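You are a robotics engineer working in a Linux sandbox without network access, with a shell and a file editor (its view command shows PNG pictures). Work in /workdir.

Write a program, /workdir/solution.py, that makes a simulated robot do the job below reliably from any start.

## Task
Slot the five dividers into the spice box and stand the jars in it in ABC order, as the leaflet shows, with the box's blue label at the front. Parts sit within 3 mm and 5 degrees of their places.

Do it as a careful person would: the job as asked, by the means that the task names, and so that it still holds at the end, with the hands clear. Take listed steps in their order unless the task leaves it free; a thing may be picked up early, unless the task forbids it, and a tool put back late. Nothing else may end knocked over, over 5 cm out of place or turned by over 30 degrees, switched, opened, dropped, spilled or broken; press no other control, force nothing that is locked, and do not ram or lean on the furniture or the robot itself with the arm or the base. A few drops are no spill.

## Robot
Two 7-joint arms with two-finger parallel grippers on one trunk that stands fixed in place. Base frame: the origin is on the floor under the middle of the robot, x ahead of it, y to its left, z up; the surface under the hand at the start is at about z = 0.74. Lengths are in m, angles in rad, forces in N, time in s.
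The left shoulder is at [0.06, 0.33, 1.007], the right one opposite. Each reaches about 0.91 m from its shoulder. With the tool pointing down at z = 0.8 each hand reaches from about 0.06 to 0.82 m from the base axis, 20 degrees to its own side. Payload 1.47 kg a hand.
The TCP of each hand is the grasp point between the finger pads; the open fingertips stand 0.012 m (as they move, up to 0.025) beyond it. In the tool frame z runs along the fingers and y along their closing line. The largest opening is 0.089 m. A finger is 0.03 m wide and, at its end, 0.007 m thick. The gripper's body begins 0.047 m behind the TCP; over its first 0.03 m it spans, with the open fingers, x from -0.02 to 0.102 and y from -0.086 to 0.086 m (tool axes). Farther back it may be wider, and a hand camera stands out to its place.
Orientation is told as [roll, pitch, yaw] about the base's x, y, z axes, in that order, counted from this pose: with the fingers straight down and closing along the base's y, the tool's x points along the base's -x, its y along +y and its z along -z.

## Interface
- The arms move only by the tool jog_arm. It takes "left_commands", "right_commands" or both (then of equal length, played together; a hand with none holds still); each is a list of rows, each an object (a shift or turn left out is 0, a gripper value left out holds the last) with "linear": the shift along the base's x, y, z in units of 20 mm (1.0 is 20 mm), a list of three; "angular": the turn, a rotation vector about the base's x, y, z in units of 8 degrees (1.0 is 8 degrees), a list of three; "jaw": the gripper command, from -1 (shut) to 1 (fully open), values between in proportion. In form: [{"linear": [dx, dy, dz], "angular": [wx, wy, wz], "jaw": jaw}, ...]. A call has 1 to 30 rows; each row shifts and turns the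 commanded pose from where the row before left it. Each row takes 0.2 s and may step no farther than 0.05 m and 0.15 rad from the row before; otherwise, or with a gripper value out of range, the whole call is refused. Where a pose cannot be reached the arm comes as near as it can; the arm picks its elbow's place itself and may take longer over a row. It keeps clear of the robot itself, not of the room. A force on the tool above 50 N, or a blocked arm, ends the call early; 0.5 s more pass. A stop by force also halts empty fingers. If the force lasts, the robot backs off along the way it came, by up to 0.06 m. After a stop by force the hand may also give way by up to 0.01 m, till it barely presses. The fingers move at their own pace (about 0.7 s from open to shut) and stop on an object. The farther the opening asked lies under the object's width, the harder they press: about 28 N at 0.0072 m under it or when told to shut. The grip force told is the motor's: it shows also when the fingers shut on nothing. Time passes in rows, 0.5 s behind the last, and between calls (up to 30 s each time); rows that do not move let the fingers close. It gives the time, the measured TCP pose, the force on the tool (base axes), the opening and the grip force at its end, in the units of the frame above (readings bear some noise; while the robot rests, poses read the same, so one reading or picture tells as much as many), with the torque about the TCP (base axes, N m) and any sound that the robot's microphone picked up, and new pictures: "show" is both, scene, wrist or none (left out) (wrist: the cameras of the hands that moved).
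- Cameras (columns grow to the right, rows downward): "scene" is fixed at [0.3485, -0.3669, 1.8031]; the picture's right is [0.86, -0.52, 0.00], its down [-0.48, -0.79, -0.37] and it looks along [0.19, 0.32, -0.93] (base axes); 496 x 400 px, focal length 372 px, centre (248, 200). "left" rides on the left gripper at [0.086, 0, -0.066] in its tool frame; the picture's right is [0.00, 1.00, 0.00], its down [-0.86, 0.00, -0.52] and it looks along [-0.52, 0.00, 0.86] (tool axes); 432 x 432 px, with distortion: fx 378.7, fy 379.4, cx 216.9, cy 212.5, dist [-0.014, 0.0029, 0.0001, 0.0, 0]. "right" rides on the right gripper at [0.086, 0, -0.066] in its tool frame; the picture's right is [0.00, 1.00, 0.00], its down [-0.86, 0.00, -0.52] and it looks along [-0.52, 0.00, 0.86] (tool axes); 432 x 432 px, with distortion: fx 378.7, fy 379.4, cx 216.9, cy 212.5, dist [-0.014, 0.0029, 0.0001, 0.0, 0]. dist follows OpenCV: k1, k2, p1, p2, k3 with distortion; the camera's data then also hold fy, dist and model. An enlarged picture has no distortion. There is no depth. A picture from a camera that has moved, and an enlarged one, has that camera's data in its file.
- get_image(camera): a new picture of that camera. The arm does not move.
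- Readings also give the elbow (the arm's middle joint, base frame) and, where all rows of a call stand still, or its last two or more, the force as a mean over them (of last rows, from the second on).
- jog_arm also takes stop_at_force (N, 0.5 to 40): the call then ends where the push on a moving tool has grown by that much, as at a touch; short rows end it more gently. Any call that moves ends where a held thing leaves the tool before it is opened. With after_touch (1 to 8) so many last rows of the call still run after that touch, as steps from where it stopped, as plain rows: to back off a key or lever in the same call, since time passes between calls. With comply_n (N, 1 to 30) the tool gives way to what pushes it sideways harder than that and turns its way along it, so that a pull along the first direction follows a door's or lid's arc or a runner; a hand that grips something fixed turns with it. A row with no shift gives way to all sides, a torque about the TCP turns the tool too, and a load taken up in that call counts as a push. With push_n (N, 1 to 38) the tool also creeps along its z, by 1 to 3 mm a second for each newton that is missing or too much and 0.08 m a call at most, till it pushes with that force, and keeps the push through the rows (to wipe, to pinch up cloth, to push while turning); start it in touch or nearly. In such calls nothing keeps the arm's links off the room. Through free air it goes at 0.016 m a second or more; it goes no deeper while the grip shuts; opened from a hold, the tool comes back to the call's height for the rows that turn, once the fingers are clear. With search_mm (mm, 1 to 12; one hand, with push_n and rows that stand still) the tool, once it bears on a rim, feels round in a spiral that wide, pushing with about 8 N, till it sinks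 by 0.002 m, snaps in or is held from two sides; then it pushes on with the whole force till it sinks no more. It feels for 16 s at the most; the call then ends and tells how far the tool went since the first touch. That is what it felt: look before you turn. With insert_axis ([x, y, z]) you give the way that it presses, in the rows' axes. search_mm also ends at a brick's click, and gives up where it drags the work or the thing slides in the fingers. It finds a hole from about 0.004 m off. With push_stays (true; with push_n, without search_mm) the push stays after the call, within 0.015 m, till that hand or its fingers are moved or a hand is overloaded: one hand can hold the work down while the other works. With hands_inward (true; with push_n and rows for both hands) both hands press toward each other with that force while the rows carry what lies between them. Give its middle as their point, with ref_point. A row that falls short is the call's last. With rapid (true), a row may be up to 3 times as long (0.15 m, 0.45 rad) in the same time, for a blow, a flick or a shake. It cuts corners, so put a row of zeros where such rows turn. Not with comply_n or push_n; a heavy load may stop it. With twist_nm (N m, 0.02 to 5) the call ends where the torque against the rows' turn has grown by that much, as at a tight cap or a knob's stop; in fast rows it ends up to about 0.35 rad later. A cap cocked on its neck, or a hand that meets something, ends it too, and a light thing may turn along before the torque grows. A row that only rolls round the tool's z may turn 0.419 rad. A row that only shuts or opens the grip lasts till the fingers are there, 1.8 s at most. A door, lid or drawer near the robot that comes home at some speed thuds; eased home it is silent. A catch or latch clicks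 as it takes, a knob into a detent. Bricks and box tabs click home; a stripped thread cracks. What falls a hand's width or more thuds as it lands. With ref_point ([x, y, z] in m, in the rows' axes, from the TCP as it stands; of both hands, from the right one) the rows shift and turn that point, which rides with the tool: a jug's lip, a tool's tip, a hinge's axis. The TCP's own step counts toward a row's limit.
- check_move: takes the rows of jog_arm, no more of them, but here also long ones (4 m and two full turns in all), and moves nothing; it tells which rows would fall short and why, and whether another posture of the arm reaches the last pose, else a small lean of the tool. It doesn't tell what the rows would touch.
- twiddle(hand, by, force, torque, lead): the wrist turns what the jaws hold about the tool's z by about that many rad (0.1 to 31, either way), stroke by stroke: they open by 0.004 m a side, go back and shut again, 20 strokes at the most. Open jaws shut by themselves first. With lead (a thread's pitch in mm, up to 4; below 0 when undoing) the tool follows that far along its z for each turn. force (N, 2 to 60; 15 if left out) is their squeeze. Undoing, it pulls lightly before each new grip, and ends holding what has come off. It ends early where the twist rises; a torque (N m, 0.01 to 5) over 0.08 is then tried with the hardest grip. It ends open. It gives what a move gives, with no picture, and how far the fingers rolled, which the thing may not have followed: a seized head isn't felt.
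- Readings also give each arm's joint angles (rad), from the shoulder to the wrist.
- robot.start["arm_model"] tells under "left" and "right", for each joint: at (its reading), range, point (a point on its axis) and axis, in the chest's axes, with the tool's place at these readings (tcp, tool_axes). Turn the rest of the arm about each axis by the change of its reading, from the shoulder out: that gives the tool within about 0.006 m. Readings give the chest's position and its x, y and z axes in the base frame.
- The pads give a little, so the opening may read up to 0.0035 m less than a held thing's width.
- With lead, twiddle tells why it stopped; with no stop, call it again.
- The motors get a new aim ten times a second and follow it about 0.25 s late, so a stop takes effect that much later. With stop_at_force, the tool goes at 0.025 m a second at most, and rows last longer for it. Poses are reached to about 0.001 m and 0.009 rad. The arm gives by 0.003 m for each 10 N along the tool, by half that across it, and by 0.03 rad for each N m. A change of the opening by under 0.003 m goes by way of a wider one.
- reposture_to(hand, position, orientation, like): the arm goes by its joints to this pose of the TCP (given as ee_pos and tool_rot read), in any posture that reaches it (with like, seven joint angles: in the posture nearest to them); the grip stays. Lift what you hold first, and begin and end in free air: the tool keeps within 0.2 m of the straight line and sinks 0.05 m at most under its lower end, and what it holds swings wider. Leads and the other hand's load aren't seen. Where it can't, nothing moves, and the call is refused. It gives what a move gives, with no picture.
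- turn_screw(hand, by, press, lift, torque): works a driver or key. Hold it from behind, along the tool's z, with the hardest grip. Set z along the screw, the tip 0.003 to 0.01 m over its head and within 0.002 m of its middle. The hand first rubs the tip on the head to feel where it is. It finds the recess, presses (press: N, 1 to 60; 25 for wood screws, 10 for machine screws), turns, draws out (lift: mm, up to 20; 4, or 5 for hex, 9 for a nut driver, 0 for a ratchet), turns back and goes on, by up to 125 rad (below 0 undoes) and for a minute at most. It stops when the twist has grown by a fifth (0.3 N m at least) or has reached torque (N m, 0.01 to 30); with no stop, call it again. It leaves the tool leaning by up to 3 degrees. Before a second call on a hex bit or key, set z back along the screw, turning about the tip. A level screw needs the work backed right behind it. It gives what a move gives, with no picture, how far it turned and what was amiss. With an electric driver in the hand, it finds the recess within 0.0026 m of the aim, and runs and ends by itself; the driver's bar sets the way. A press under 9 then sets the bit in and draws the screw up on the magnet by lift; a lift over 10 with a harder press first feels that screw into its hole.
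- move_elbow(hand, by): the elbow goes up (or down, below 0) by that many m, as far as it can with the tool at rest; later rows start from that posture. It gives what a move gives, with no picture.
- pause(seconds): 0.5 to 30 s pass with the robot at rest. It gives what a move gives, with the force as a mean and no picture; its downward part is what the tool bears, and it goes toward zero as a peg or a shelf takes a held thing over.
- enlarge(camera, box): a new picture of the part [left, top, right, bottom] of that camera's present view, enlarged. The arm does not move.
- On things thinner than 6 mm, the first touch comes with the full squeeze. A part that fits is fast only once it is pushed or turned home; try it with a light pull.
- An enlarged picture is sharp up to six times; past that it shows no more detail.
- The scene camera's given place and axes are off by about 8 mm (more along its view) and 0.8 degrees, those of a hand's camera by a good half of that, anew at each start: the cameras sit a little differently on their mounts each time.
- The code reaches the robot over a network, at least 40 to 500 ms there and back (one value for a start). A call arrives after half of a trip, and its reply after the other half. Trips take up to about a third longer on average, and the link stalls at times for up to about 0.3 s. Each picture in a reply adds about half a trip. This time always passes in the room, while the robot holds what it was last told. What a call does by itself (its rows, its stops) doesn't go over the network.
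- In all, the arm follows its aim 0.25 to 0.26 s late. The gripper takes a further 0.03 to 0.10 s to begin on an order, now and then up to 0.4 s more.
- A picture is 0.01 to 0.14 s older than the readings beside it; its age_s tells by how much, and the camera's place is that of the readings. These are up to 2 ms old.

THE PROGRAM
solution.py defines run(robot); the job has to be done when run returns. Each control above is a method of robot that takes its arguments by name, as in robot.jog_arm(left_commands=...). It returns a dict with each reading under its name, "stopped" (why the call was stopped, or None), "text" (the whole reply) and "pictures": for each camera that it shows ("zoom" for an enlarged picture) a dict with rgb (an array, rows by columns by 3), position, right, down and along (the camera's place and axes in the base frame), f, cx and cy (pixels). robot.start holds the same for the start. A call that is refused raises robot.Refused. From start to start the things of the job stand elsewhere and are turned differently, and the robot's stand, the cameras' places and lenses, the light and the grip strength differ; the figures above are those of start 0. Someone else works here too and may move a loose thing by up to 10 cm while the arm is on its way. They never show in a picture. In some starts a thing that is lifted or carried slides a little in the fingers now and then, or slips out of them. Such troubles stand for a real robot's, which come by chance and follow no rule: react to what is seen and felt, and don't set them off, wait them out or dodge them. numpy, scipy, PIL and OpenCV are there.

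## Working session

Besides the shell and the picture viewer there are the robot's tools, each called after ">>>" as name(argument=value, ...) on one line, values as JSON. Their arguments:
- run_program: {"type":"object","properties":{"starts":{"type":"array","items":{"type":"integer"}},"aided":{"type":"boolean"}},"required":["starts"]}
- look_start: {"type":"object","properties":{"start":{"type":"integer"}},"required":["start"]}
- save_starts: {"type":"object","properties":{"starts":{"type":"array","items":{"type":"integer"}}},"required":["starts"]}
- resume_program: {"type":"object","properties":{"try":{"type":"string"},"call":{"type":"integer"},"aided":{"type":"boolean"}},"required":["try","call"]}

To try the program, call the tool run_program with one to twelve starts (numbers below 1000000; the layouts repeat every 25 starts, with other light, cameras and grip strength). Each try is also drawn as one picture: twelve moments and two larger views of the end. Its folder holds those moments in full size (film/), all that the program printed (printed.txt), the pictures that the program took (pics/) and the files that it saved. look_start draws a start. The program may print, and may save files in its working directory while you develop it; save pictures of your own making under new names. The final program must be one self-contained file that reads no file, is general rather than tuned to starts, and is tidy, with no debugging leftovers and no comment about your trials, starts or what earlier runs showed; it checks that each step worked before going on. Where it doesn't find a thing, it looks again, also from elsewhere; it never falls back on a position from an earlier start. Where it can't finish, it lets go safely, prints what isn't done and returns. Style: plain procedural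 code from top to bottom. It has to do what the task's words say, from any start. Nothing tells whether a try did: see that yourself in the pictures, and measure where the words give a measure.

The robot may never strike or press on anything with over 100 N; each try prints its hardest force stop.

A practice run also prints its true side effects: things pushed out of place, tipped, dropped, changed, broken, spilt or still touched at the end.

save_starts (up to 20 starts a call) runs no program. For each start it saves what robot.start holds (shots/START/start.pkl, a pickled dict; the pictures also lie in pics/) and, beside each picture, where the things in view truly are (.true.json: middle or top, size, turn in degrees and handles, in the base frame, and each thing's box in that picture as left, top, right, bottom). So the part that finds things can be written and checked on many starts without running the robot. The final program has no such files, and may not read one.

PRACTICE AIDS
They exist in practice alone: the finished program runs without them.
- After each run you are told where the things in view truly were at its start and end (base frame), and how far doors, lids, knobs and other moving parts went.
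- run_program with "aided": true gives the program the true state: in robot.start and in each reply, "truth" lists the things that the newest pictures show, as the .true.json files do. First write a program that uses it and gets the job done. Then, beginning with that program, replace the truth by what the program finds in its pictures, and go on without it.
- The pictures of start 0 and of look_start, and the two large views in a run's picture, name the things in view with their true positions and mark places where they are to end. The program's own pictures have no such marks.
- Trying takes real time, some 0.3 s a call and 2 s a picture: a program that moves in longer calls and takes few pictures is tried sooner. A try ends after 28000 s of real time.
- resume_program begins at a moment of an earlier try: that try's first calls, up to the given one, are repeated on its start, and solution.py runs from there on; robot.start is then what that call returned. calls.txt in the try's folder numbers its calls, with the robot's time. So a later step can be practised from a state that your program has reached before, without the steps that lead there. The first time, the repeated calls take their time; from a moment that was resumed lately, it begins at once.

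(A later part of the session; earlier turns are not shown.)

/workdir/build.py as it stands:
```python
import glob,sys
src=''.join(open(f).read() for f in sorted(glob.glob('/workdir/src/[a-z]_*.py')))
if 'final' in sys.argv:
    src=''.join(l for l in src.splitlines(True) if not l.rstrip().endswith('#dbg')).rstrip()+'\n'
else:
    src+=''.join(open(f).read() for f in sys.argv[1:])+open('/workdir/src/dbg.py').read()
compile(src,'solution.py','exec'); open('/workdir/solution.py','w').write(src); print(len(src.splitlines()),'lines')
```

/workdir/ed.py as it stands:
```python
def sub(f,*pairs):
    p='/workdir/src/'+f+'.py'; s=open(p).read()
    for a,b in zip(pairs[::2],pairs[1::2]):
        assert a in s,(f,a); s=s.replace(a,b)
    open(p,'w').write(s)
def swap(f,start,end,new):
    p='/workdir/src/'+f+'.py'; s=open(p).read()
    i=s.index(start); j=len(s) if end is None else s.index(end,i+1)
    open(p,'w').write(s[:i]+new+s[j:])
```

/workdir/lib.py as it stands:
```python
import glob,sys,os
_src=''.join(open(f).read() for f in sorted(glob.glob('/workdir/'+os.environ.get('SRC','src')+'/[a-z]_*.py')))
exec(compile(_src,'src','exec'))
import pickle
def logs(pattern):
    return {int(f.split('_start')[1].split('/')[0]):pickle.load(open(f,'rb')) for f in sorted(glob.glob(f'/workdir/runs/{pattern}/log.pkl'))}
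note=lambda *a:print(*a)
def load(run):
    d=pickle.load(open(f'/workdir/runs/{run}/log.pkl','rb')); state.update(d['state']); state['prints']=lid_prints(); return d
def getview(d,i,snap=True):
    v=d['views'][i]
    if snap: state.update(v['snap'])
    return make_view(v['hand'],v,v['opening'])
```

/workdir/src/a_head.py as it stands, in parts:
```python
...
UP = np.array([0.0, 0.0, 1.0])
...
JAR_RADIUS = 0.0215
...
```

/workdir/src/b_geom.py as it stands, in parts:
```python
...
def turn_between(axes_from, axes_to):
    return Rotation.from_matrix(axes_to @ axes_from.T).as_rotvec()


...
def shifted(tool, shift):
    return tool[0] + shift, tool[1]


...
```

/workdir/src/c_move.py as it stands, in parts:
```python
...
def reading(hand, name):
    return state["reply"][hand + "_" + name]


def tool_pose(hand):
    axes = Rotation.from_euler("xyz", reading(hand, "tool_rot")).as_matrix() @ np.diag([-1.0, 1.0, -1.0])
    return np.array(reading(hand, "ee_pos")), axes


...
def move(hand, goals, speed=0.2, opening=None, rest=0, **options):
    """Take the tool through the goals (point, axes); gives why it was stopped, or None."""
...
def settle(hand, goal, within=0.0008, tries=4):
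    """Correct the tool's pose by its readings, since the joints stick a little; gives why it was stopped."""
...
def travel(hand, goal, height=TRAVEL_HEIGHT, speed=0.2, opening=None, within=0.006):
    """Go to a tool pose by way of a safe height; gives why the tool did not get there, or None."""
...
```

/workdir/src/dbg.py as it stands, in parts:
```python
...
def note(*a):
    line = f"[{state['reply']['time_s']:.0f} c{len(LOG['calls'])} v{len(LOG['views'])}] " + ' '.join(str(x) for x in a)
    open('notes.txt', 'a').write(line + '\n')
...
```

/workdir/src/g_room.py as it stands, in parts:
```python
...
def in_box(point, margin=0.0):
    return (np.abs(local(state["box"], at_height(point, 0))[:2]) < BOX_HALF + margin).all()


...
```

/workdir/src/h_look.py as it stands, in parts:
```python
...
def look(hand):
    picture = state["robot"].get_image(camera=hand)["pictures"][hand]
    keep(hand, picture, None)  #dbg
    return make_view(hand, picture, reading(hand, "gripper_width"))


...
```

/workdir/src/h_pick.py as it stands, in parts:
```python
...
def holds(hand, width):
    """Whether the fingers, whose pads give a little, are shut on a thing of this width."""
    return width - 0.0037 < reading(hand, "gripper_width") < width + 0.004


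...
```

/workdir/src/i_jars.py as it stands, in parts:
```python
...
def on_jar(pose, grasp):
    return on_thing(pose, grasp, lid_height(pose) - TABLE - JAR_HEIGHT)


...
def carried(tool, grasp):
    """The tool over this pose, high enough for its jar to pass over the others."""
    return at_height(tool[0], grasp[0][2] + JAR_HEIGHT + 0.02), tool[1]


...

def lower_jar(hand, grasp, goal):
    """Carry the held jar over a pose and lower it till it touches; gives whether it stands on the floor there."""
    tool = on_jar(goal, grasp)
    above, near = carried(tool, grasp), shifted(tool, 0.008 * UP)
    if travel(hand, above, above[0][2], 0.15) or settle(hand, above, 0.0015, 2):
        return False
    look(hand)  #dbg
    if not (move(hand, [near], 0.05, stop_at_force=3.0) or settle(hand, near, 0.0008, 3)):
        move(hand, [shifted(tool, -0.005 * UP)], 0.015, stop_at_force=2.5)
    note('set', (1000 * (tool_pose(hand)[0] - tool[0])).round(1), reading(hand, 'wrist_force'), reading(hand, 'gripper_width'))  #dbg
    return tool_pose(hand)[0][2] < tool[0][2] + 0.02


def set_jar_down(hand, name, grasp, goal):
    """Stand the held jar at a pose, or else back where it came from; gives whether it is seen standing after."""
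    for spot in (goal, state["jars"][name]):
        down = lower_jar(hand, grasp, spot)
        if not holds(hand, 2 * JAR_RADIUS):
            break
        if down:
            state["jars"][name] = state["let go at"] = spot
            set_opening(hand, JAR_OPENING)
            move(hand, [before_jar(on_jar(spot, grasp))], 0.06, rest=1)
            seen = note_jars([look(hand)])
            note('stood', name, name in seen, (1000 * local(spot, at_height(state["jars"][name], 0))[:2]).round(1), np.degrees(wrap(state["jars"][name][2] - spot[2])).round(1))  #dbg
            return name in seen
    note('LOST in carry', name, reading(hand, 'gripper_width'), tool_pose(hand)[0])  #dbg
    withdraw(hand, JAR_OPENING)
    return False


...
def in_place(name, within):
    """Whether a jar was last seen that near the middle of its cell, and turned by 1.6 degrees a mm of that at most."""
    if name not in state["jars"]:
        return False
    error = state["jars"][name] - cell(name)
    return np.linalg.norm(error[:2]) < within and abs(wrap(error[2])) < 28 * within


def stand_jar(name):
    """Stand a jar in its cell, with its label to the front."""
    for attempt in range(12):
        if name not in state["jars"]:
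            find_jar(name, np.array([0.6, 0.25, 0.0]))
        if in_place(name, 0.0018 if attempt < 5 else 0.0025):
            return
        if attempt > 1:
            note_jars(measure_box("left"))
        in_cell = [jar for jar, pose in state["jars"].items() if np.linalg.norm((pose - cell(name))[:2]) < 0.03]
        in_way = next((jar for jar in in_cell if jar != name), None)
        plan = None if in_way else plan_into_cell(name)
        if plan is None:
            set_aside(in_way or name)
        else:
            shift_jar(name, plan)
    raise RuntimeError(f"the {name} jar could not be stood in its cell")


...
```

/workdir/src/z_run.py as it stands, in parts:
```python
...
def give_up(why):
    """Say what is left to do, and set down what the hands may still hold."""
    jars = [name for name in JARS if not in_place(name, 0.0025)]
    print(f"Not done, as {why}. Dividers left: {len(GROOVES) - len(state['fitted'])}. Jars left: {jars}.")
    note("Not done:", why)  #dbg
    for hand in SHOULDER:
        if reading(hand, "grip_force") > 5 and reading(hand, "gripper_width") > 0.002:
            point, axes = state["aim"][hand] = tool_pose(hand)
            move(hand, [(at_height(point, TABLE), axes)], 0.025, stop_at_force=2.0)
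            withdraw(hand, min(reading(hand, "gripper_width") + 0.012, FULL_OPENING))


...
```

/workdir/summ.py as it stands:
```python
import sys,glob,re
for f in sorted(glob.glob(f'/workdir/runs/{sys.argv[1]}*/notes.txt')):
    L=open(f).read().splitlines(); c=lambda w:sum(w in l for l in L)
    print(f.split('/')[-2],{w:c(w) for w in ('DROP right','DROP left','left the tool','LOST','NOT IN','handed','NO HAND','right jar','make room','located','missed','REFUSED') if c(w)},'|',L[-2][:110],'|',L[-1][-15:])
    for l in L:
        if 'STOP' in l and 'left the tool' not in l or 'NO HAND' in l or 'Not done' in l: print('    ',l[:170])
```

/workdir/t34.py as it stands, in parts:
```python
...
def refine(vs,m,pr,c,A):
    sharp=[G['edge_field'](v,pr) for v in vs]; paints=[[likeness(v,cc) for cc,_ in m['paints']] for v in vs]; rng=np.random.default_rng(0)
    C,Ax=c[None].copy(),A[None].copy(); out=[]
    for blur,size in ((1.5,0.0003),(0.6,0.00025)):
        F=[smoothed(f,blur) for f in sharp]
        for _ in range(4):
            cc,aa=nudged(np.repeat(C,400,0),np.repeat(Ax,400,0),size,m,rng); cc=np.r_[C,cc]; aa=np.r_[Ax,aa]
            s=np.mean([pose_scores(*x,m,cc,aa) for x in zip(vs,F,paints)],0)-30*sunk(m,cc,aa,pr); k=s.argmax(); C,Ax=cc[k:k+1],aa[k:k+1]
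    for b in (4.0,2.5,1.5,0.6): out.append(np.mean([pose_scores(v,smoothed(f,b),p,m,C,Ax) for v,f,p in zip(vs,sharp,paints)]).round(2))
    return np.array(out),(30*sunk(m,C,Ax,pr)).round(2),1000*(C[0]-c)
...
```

```bash
cd /workdir && cat > e2.py <<'EOF'
from ed import *
swap('i_jars','def lower_jar','def set_jar_down','''def foot_miss(hand, tool):
    """How far the held jar's foot is beside where this tool pose would have it."""
    point, axes = tool_pose(hand)
    return np.linalg.norm((point - tool[0] + np.cross(turn_between(tool[1], axes), -0.06 * UP))[:2])


def lower_jar(hand, grasp, goal):
    """Carry the held jar over a pose and lower it till it touches; gives whether it stands on the floor there.

    In the box, a jar that touches down beside its mark is raised a little and lowered again.
    """
    tool = on_jar(goal, grasp)
    above, near = carried(tool, grasp), shifted(tool, 0.007 * UP)
    if travel(hand, above, above[0][2], 0.15) or settle(hand, above, 0.0015, 2):
        return False
    look(hand)  #dbg
    for _ in range(5 if in_box(goal) else 1):
        if move(hand, [near], 0.05, stop_at_force=3.0) or settle(hand, near, 0.0008, 3):
            break
        move(hand, [shifted(tool, -0.005 * UP)], 0.015, stop_at_force=2.5)
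        note('  foot', round(1000 * foot_miss(hand, tool), 2))  #dbg
        if foot_miss(hand, tool) < 0.0008 or not holds(hand, 2 * JAR_RADIUS):
            break
    note('set', (1000 * (tool_pose(hand)[0] - tool[0])).round(1), reading(hand, 'wrist_force'), reading(hand, 'gripper_width'))  #dbg
    return tool_pose(hand)[0][2] < tool[0][2] + 0.02


''')
sub('i_jars','in_place(name, 0.0018 if attempt < 5 else 0.0025)','in_place(name, 0.0015 if attempt < 5 else 0.0022)',
'''    for _ in range(4):
        for name in waiting:''','''    for within in (0.002, 0.0025, 0.0025, 0.0025):
        for name in waiting:''',
'if not in_place(name, 0.0025)]\n        note','if not in_place(name, within)]\n        note')
EOF
PYTHONPATH=/workdir python e2.py && python build.py && cat src/h_pick.py | sed -n 1,200p | grep -n "def holds" -A8; grep -n "def in_box" -A4 src/*.py
```

```text
1936 lines
3:def holds(hand, width):
4-    """Whether the fingers, whose pads give a little, are shut on a thing of this width."""
5-    return width - 0.0037 < reading(hand, "gripper_width") < width + 0.004
6-
7-
8-def withdraw(hand, opening):
9-    """Open the fingers and lift the hand clear, and note where that was."""
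10-    set_opening(hand, opening)
11-    point, axes = state["aim"][hand] = tool_pose(hand)
src/g_room.py:31:def in_box(point, margin=0.0):
src/g_room.py-32-    return (np.abs(local(state["box"], at_height(point, 0))[:2]) < BOX_HALF + margin).all()
src/g_room.py-33-
src/g_room.py-34-
src/g_room.py-35-def lid_height(pose):
```

>>> run_program(starts=[524,525,526,527,528,529,530,531])

```text
start 524: the program ran to its end; ended at 1095 s after 540 calls; force stops 0; side effects: none; picture: runs/038_start524/film.png
truly, at the start (base frame, m): spice box middle [0.587, -0.127, 0.766], turned -94.0 degrees; long divider middle [0.631, -0.437, 0.766], turned -92.0 degrees; long divider middle [0.551, -0.434, 0.766], turned -92.0 degrees; short divider middle [0.511, -0.432, 0.766], turned -92.0 degrees; short divider middle [0.591, -0.435, 0.766], turned -92.0 degrees; short divider middle [0.671, -0.438, 0.766], turned -92.0 degrees; anise jar middle [0.64, 0.219, 0.779], turned -85.0 degrees; basil jar middle [0.794, 0.091, 0.779], turned -122.0 degrees; chilli jar middle [0.426, 0.211, 0.779], turned -143.0 degrees; dill jar middle [0.614, 0.078, 0.779], turned -98.0 degrees; fennel jar middle [0.839, 0.188, 0.779], turned -32.0 degrees; ginger jar middle [0.433, -0.001, 0.779], turned 155.0 degrees; mace jar middle [0.626, 0.374, 0.779], turned 66.0 degrees; nutmeg jar middle [0.53, 0.272, 0.779], turned -135.0 degrees; pepper jar middle [0.762, -0.001, 0.779], turned -96.0 degrees; salt jar middle [0.706, 0.13, 0.779], turned -92.0 degrees
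truly, at the end (base frame, m): spice box middle [0.471, -0.067, 0.766], turned -91.0 degrees; long divider middle [0.442, -0.067, 0.772], turned 89.0 degrees; long divider middle [0.501, -0.068, 0.772], turned 89.0 degrees; short divider middle [0.473, -0.009, 0.772], turned -1.0 degrees; short divider middle [0.472, -0.067, 0.772], turned -1.0 degrees; short divider middle [0.471, -0.125, 0.772], turned -1.0 degrees; anise jar middle [0.53, 0.019, 0.791], turned -90.0 degrees; basil jar middle [0.53, -0.038, 0.791], turned -91.0 degrees; chilli jar middle [0.528, -0.097, 0.791], turned -91.0 degrees; dill jar middle [0.528, -0.155, 0.791], turned -90.0 degrees; fennel jar middle [0.472, 0.021, 0.791], turned -90.0 degrees; ginger jar middle [0.472, -0.037, 0.791], turned -91.0 degrees; mace jar middle [0.471, -0.096, 0.791], turned -90.0 degrees; nutmeg jar middle [0.471, -0.154, 0.791], turned -91.0 degrees; pepper jar middle [0.415, 0.021, 0.791], turned -91.0 degrees; salt jar middle [0.413, -0.038, 0.791], turned -91.0 degrees

start 525: the program ran to its end; ended at 944 s after 447 calls; force stops 0; side effects: none; picture: runs/038_start525/film.png
truly, at the start (base frame, m): spice box middle [0.623, -0.129, 0.766], turned 153.0 degrees; long divider middle [0.605, -0.427, 0.766], turned -102.0 degrees; long divider middle [0.527, -0.411, 0.766], turned -102.0 degrees; short divider middle [0.488, -0.403, 0.766], turned -102.0 degrees; short divider middle [0.566, -0.419, 0.766], turned -102.0 degrees; short divider middle [0.644, -0.435, 0.766], turned -102.0 degrees; anise jar middle [0.639, 0.228, 0.779], turned -104.0 degrees; basil jar middle [0.808, 0.104, 0.779], turned -105.0 degrees; chilli jar middle [0.545, 0.303, 0.779], turned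 -87.0 degrees; dill jar middle [0.632, 0.078, 0.779], turned -93.0 degrees; fennel jar middle [0.757, 0.314, 0.779], turned -69.0 degrees; ginger jar middle [0.534, 0.057, 0.779], turned 175.0 degrees; mace jar middle [0.66, 0.309, 0.779], turned -73.0 degrees; nutmeg jar middle [0.43, 0.13, 0.779], turned -109.0 degrees; pepper jar middle [0.73, 0.102, 0.779], turned -79.0 degrees; salt jar middle [0.619, 0.152, 0.779], turned -121.0 degrees
truly, at the end (base frame, m): spice box middle [0.427, -0.105, 0.766], turned -91.0 degrees; long divider middle [0.398, -0.105, 0.772], turned -91.0 degrees; long divider middle [0.456, -0.106, 0.772], turned -91.0 degrees; short divider middle [0.428, -0.047, 0.772], turned 179.0 degrees; short divider middle [0.426, -0.105, 0.772], turned 179.0 degrees; short divider middle [0.427, -0.163, 0.772], turned 179.0 degrees; anise jar middle [0.487, -0.019, 0.791], turned -92.0 degrees; basil jar middle [0.485, -0.077, 0.791], turned -91.0 degrees; chilli jar middle [0.484, -0.135, 0.791], turned -91.0 degrees; dill jar middle [0.483, -0.193, 0.791], turned -91.0 degrees; fennel jar middle [0.428, -0.018, 0.791], turned -91.0 degrees; ginger jar middle [0.427, -0.077, 0.791], turned -91.0 degrees; mace jar middle [0.425, -0.134, 0.791], turned -91.0 degrees; nutmeg jar middle [0.426, -0.193, 0.791], turned -91.0 degrees; pepper jar middle [0.37, -0.018, 0.791], turned -91.0 degrees; salt jar middle [0.369, -0.076, 0.791], turned -92.0 degrees

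start 526: the program ran to its end; ended at 943 s after 460 calls; force stops 0; side effects: none; picture: runs/038_start526/film.png
truly, at the start (base frame, m): spice box middle [0.62, -0.105, 0.766], turned -88.0 degrees; long divider middle [0.537, -0.399, 0.766], turned -118.0 degrees; long divider middle [0.466, -0.362, 0.766], turned -118.0 degrees; short divider middle [0.431, -0.343, 0.766], turned -118.0 degrees; short divider middle [0.502, -0.381, 0.766], turned -118.0 degrees; short divider middle [0.573, -0.418, 0.766], turned -118.0 degrees; anise jar middle [0.641, 0.243, 0.779], turned 81.0 degrees; basil jar middle [0.759, 0.152, 0.779], turned -36.0 degrees; chilli jar middle [0.481, 0.292, 0.779], turned -140.0 degrees; dill jar middle [0.644, 0.067, 0.779], turned -110.0 degrees; fennel jar middle [0.816, 0.263, 0.779], turned -60.0 degrees; ginger jar middle [0.457, 0.026, 0.779], turned -82.0 degrees; mace jar middle [0.603, 0.355, 0.779], turned -87.0 degrees; nutmeg jar middle [0.474, 0.182, 0.779], turned -65.0 degrees; pepper jar middle [0.712, 0.074, 0.779], turned -104.0 degrees; salt jar middle [0.57, 0.078, 0.779], turned -96.0 degrees
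truly, at the end (base frame, m): spice box middle [0.457, -0.081, 0.766], turned -90.0 degrees; long divider middle [0.428, -0.081, 0.772], turned -90.0 degrees; long divider middle [0.486, -0.081, 0.772], turned -90.0 degrees; short divider middle [0.457, -0.023, 0.772], turned -180.0 degrees; short divider middle [0.458, -0.081, 0.772], turned -180.0 degrees; short divider middle [0.458, -0.14, 0.772], turned -180.0 degrees; anise jar middle [0.514, 0.007, 0.791], turned -90.0 degrees; basil jar middle [0.515, -0.051, 0.791], turned -89.0 degrees; chilli jar middle [0.515, -0.11, 0.791], turned -89.0 degrees; dill jar middle [0.516, -0.167, 0.791], turned -89.0 degrees; fennel jar middle [0.456, 0.006, 0.791], turned -89.0 degrees; ginger jar middle [0.457, -0.052, 0.791], turned -89.0 degrees; mace jar middle [0.457, -0.11, 0.791], turned -89.0 degrees; nutmeg jar middle [0.458, -0.167, 0.791], turned -90.0 degrees; pepper jar middle [0.398, 0.006, 0.791], turned -90.0 degrees; salt jar middle [0.399, -0.051, 0.791], turned -89.0 degrees

start 527: the program ran to its end; ended at 978 s after 527 calls; force stops 0; side effects: none; picture: runs/038_start527/film.png
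truly, at the start (base frame, m): spice box middle [0.691, -0.124, 0.766], turned -84.0 degrees; long divider middle [0.685, -0.44, 0.766], turned -113.0 degrees; long divider middle [0.611, -0.409, 0.766], turned -113.0 degrees; short divider middle [0.574, -0.393, 0.766], turned -113.0 degrees; short divider middle [0.648, -0.425, 0.766], turned -113.0 degrees; short divider middle [0.721, -0.456, 0.766], turned -113.0 degrees; anise jar middle [0.682, 0.242, 0.779], turned -91.0 degrees; basil jar middle [0.803, 0.158, 0.779], turned -99.0 degrees; chilli jar middle [0.61, 0.326, 0.779], turned 47.0 degrees; dill jar middle [0.684, 0.073, 0.779], turned -103.0 degrees; fennel jar middle [0.843, 0.223, 0.779], turned -90.0 degrees; ginger jar middle [0.534, 0.086, 0.779], turned -84.0 degrees; mace jar middle [0.756, 0.315, 0.779], turned -111.0 degrees; nutmeg jar middle [0.614, 0.234, 0.779], turned -122.0 degrees; pepper jar middle [0.791, 0.083, 0.779], turned -134.0 degrees; salt jar middle [0.608, 0.082, 0.779], turned -96.0 degrees
truly, at the end (base frame, m): spice box middle [0.455, -0.081, 0.766], turned -90.0 degrees; long divider middle [0.426, -0.081, 0.772], turned -90.0 degrees; long divider middle [0.484, -0.082, 0.772], turned -90.0 degrees; short divider middle [0.455, -0.024, 0.772], turned 180.0 degrees; short divider middle [0.456, -0.082, 0.772], turned 180.0 degrees; short divider middle [0.455, -0.14, 0.772], turned 180.0 degrees; anise jar middle [0.514, 0.005, 0.791], turned -91.0 degrees; basil jar middle [0.514, -0.053, 0.791], turned -90.0 degrees; chilli jar middle [0.514, -0.11, 0.791], turned -90.0 degrees; dill jar middle [0.515, -0.169, 0.791], turned -91.0 degrees; fennel jar middle [0.457, 0.007, 0.791], turned -91.0 degrees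; ginger jar middle [0.456, -0.053, 0.791], turned -90.0 degrees; mace jar middle [0.456, -0.11, 0.791], turned -90.0 degrees; nutmeg jar middle [0.456, -0.168, 0.791], turned -91.0 degrees; pepper jar middle [0.398, 0.006, 0.791], turned -91.0 degrees; salt jar middle [0.398, -0.051, 0.791], turned -90.0 degrees

start 528: the program ran to its end; ended at 1071 s after 492 calls; force stops 0; side effects: none; picture: runs/038_start528/film.png
truly, at the start (base frame, m): spice box middle [0.574, -0.117, 0.766], turned -97.0 degrees; long divider middle [0.694, -0.405, 0.766], turned -102.0 degrees; long divider middle [0.615, -0.389, 0.766], turned -102.0 degrees; short divider middle [0.576, -0.381, 0.766], turned -102.0 degrees; short divider middle [0.654, -0.397, 0.766], turned -102.0 degrees; short divider middle [0.733, -0.413, 0.766], turned -102.0 degrees; anise jar middle [0.645, 0.241, 0.779], turned -79.0 degrees; basil jar middle [0.73, 0.144, 0.779], turned -118.0 degrees; chilli jar middle [0.431, 0.227, 0.779], turned -76.0 degrees; dill jar middle [0.632, 0.072, 0.779], turned -75.0 degrees; fennel jar middle [0.849, 0.226, 0.779], turned -98.0 degrees; ginger jar middle [0.52, 0.082, 0.779], turned -116.0 degrees; mace jar middle [0.558, 0.328, 0.779], turned -80.0 degrees; nutmeg jar middle [0.568, 0.225, 0.779], turned -120.0 degrees; pepper jar middle [0.768, 0.025, 0.779], turned -102.0 degrees; salt jar middle [0.635, 0.151, 0.779], turned -114.0 degrees
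truly, at the end (base frame, m): spice box middle [0.457, -0.082, 0.766], turned -91.0 degrees; long divider middle [0.428, -0.081, 0.772], turned -91.0 degrees; long divider middle [0.486, -0.082, 0.772], turned -91.0 degrees; short divider middle [0.458, -0.024, 0.772], turned 179.0 degrees; short divider middle [0.457, -0.082, 0.772], turned 179.0 degrees; short divider middle [0.456, -0.14, 0.772], turned 179.0 degrees; anise jar middle [0.517, 0.004, 0.791], turned -90.0 degrees; basil jar middle [0.516, -0.055, 0.791], turned -91.0 degrees; chilli jar middle [0.515, -0.112, 0.791], turned -91.0 degrees; dill jar middle [0.513, -0.17, 0.791], turned -91.0 degrees; fennel jar middle [0.458, 0.005, 0.791], turned -91.0 degrees; ginger jar middle [0.457, -0.053, 0.791], turned -91.0 degrees; mace jar middle [0.456, -0.111, 0.791], turned -91.0 degrees; nutmeg jar middle [0.455, -0.168, 0.791], turned -91.0 degrees; pepper jar middle [0.4, 0.007, 0.791], turned -89.0 degrees; salt jar middle [0.399, -0.053, 0.791], turned -91.0 degrees

start 529: the program ran to its end; ended at 1437 s after 622 calls; force stops 0; side effects: none; picture: runs/038_start529/film.png
truly, at the start (base frame, m): spice box middle [0.692, -0.115, 0.766], turned -96.0 degrees; long divider middle [0.641, -0.4, 0.766], turned -85.0 degrees; long divider middle [0.561, -0.407, 0.766], turned -85.0 degrees; short divider middle [0.521, -0.41, 0.766], turned -85.0 degrees; short divider middle [0.601, -0.404, 0.766], turned -85.0 degrees; short divider middle [0.681, -0.397, 0.766], turned -85.0 degrees; anise jar middle [0.744, 0.231, 0.779], turned -92.0 degrees; basil jar middle [0.876, 0.16, 0.779], turned -126.0 degrees; chilli jar middle [0.582, 0.269, 0.779], turned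 -96.0 degrees; dill jar middle [0.731, 0.07, 0.779], turned -105.0 degrees; fennel jar middle [0.83, 0.341, 0.779], turned -56.0 degrees; ginger jar middle [0.623, 0.067, 0.779], turned -97.0 degrees; mace jar middle [0.721, 0.342, 0.779], turned -58.0 degrees; nutmeg jar middle [0.664, 0.222, 0.779], turned -99.0 degrees; pepper jar middle [0.876, -0.04, 0.779], turned 173.0 degrees; salt jar middle [0.735, 0.146, 0.779], turned -133.0 degrees
truly, at the end (base frame, m): spice box middle [0.461, -0.081, 0.766], turned -90.0 degrees; long divider middle [0.432, -0.081, 0.772], turned 90.0 degrees; long divider middle [0.49, -0.081, 0.772], turned -90.0 degrees; short divider middle [0.461, -0.023, 0.772], turned 0.0 degrees; short divider middle [0.462, -0.081, 0.772], turned 0.0 degrees; short divider middle [0.462, -0.139, 0.772], turned 0.0 degrees; anise jar middle [0.52, 0.005, 0.791], turned -90.0 degrees; basil jar middle [0.52, -0.052, 0.791], turned -90.0 degrees; chilli jar middle [0.519, -0.11, 0.791], turned -90.0 degrees; dill jar middle [0.519, -0.168, 0.791], turned -90.0 degrees; fennel jar middle [0.461, 0.006, 0.791], turned -90.0 degrees; ginger jar middle [0.461, -0.052, 0.791], turned -90.0 degrees; mace jar middle [0.461, -0.11, 0.791], turned -89.0 degrees; nutmeg jar middle [0.461, -0.168, 0.791], turned -91.0 degrees; pepper jar middle [0.404, 0.007, 0.791], turned -90.0 degrees; salt jar middle [0.403, -0.051, 0.791], turned -90.0 degrees

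start 530: the program ran to its end; ended at 962 s after 459 calls; force stops 0; side effects: none; picture: runs/038_start530/film.png
truly, at the start (base frame, m): spice box middle [0.622, -0.063, 0.766], turned -85.0 degrees; long divider middle [0.599, -0.349, 0.766], turned -68.0 degrees; long divider middle [0.525, -0.379, 0.766], turned -68.0 degrees; short divider middle [0.488, -0.394, 0.766], turned -68.0 degrees; short divider middle [0.562, -0.364, 0.766], turned -68.0 degrees; short divider middle [0.636, -0.334, 0.766], turned -68.0 degrees; anise jar middle [0.685, 0.282, 0.779], turned -91.0 degrees; basil jar middle [0.761, 0.21, 0.779], turned -92.0 degrees; chilli jar middle [0.553, 0.409, 0.779], turned -179.0 degrees; dill jar middle [0.69, 0.12, 0.779], turned -108.0 degrees; fennel jar middle [0.872, 0.356, 0.779], turned -44.0 degrees; ginger jar middle [0.537, 0.124, 0.779], turned -90.0 degrees; mace jar middle [0.708, 0.405, 0.779], turned -64.0 degrees; nutmeg jar middle [0.606, 0.306, 0.779], turned -93.0 degrees; pepper jar middle [0.763, 0.126, 0.779], turned 66.0 degrees; salt jar middle [0.68, 0.213, 0.779], turned -135.0 degrees
truly, at the end (base frame, m): spice box middle [0.502, -0.036, 0.766], turned -90.0 degrees; long divider middle [0.473, -0.036, 0.772], turned 90.0 degrees; long divider middle [0.531, -0.037, 0.772], turned 90.0 degrees; short divider middle [0.502, 0.021, 0.772], turned 0.0 degrees; short divider middle [0.501, -0.037, 0.772], turned 0.0 degrees; short divider middle [0.501, -0.095, 0.772], turned 0.0 degrees; anise jar middle [0.561, 0.051, 0.791], turned -90.0 degrees; basil jar middle [0.56, -0.008, 0.791], turned -91.0 degrees; chilli jar middle [0.56, -0.066, 0.791], turned -90.0 degrees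; dill jar middle [0.56, -0.124, 0.791], turned -90.0 degrees; fennel jar middle [0.502, 0.05, 0.791], turned -91.0 degrees; ginger jar middle [0.502, -0.007, 0.791], turned -90.0 degrees; mace jar middle [0.502, -0.065, 0.791], turned -89.0 degrees; nutmeg jar middle [0.501, -0.124, 0.791], turned -91.0 degrees; pepper jar middle [0.444, 0.051, 0.791], turned -90.0 degrees; salt jar middle [0.444, -0.007, 0.791], turned -90.0 degrees

start 531: the program ran to its end; ended at 977 s after 451 calls; force stops 0; side effects: none; picture: runs/038_start531/film.png
truly, at the start (base frame, m): spice box middle [0.61, -0.138, 0.766], turned -95.0 degrees; long divider middle [0.647, -0.431, 0.766], turned -64.0 degrees; long divider middle [0.575, -0.467, 0.766], turned -64.0 degrees; short divider middle [0.539, -0.484, 0.766], turned -64.0 degrees; short divider middle [0.611, -0.449, 0.766], turned -64.0 degrees; short divider middle [0.683, -0.414, 0.766], turned -64.0 degrees; anise jar middle [0.64, 0.227, 0.779], turned -88.0 degrees; basil jar middle [0.732, 0.166, 0.779], turned -77.0 degrees; chilli jar middle [0.437, 0.272, 0.779], turned -138.0 degrees; dill jar middle [0.641, 0.055, 0.779], turned -111.0 degrees; fennel jar middle [0.802, 0.239, 0.779], turned -55.0 degrees; ginger jar middle [0.463, -0.03, 0.779], turned -7.0 degrees; mace jar middle [0.728, 0.334, 0.779], turned -36.0 degrees; nutmeg jar middle [0.473, 0.162, 0.779], turned -136.0 degrees; pepper jar middle [0.718, 0.079, 0.779], turned -116.0 degrees; salt jar middle [0.632, 0.157, 0.779], turned -130.0 degrees
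truly, at the end (base frame, m): spice box middle [0.427, -0.111, 0.766], turned -90.0 degrees; long divider middle [0.398, -0.111, 0.772], turned 90.0 degrees; long divider middle [0.456, -0.111, 0.772], turned 90.0 degrees; short divider middle [0.427, -0.053, 0.772], turned 0.0 degrees; short divider middle [0.426, -0.111, 0.772], turned 0.0 degrees; short divider middle [0.426, -0.169, 0.772], turned 0.0 degrees; anise jar middle [0.485, -0.023, 0.791], turned -89.0 degrees; basil jar middle [0.485, -0.081, 0.791], turned -90.0 degrees; chilli jar middle [0.484, -0.139, 0.791], turned -90.0 degrees; dill jar middle [0.485, -0.197, 0.791], turned -89.0 degrees; fennel jar middle [0.427, -0.023, 0.791], turned -90.0 degrees; ginger jar middle [0.427, -0.081, 0.791], turned -91.0 degrees; mace jar middle [0.426, -0.139, 0.791], turned -90.0 degrees; nutmeg jar middle [0.427, -0.198, 0.791], turned -90.0 degrees; pepper jar middle [0.369, -0.023, 0.791], turned -90.0 degrees; salt jar middle [0.369, -0.082, 0.791], turned -90.0 degrees
```

```bash
cd /workdir && python summ.py 038; grep -h "calibrated" runs/038_*/notes.txt | cut -c1-170; grep -c "  foot" runs/038_*/notes.txt; grep -h "final" runs/038_*/notes.txt; sed -i 's/03\[56\]_/038_/' t54.py; python t54.py
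```

```text
038_start524 {} | [1090 c539 v111] final [] 1.3 |  real time 1036
038_start525 {} | [939 c446 v93] final [] 1.0 | ] real time 926
038_start526 {} | [938 c459 v98] final [] 1.7 | ] real time 908
038_start527 {} | [973 c526 v98] final [] 1.9 | ] real time 974
038_start528 {'left the tool': 2, 'LOST': 2, 'right jar': 1, 'located': 2} | [1065 c491 v105] final [] 1.0 | ] real time 988
038_start529 {'left the tool': 1, 'LOST': 1, 'NOT IN': 2, 'located': 3} | [1432 c621 v134] final [] 1.1 |  real time 1283
038_start530 {} | [957 c458 v107] final [] 0.9 | ] real time 912
038_start531 {} | [971 c450 v99] final [] 1.0 | ] real time 901
[59 c29 v12] calibrated right 1.0 [ 0.5873 -0.1269 -1.6475] [ 1.1 -0.3 -0.9  6.5 -2.1 -2.9  0.9]
[88 c44 v19] calibrated left 1.0 [ 0.5868 -0.1264 -1.6469] [ 6.5 -2.6 -6.8  2.6  0.7 -6.3  1. ]
[56 c28 v12] calibrated right 1.0 [ 0.6226 -0.1275 -0.4638] [-6.   1.   2.7 -7.1  0.6 -1.3  1. ]
[93 c45 v19] calibrated left 1.0 [ 0.6227 -0.1284 -0.4626] [ 6.7  1.2  0.  -0.2  7.7  3.2  1.4]
[57 c28 v12] calibrated right 1.0 [ 0.6203 -0.1052 -1.5328] [ 0.8  3.2 12.9 -0.5  3.2 -5.6  0.6]
[94 c45 v19] calibrated left 1.0 [ 0.6193 -0.1051 -1.533 ] [ 4.   4.1  0.3 -4.4  8.5  5.5 -0.1]
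[51 c28 v12] calibrated right 1.0 [ 0.6918 -0.1246 -1.4592] [ -0.2   1.8  -0.4   0.3 -13.9  -0.1   0.3]
[76 c43 v19] calibrated left 1.0 [ 0.6921 -0.124  -1.4607] [-2.4 -0.1  3.2 -0.5 -2.6  0.6  2.2]
[61 c29 v12] calibrated right 1.0 [ 0.5735 -0.1173 -1.6856] [ 3.   3.6 -7.2  5.2  3.3  0.1  0.7]
[93 c44 v19] calibrated left 1.0 [ 0.5744 -0.1173 -1.6876] [ -4.8  -0.9 -11.    1.1  -0.8  -2.1   1.3]
[53 c28 v12] calibrated right 1.0 [ 0.6923 -0.1144 -1.6692] [ 1.6  3.  -0.8  1.8 -1.2  6.9  1.1]
[80 c43 v19] calibrated left 1.0 [ 0.6916 -0.1146 -1.6706] [-0.6 -1.6 -5.8 -3.6 -2.3  4.3  0.1]
[63 c30 v12] calibrated right 1.0 [ 0.6222 -0.0636 -1.4741] [ 3.7  5.8  9.7 -3.8 10.1 -1.9  0.9]
[99 c47 v19] calibrated left 1.0 [ 0.6225 -0.0626 -1.476 ] [-2.8 -0.3  9.6  2.4 -0.4  3.7  1.1]
[60 c28 v12] calibrated right 1.0 [ 0.6098 -0.1385 -1.6522] [-1.  -1.8 -6.5 -5.3  0.3 -4.7  0.9]
[91 c43 v19] calibrated left 1.0 [ 0.6096 -0.1374 -1.6515] [ 0.   0.4 -2.7  7.8 -4.  -0.8  1.2]
runs/038_start524/notes.txt:27
runs/038_start525/notes.txt:22
runs/038_start526/notes.txt:22
runs/038_start527/notes.txt:37
runs/038_start528/notes.txt:27
runs/038_start529/notes.txt:27
runs/038_start530/notes.txt:19
runs/038_start531/notes.txt:20
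[1090 c539 v111] final [] 1.3
[939 c446 v93] final [] 1.0
[938 c459 v98] final [] 1.7
[973 c526 v98] final [] 1.9
[1065 c491 v105] final [] 1.0
[1432 c621 v134] final [] 1.1
[957 c458 v107] final [] 0.9
[971 c450 v99] final [] 1.0
101
e base [0.07 0.02] [0.5  0.44]
e tool [ 0.01 -0.07] [0.5  0.44]
set base [ 0.03 -0.08] [0.36 0.38]
set tool [0.08 0.03] [0.39 0.36]
e-s base [0.03 0.1 ] [0.4  0.39]
e-s tool [-0.07 -0.1 ] [0.4  0.39]
z 0.1603960396039604 0.7534842115227222 corr e,s 0.5973186551510378 0.5561339031319411
[0.36 0.51 0.81 1.04 1.4 ]
overview - close, by cell [[ 0.11 -0.1  -0.06 -0.03  0.07 -0.07 -0.13 -0.26 -0.26 -0.12  0.03 -0.2 ]
 [ 0.22  0.17  0.07  0.21  0.31  0.28  0.23  0.07  0.14  0.49  0.31  0.15]] std [0.39 0.32] per run mean std [0.32 0.25] within [0.27 0.25]
```

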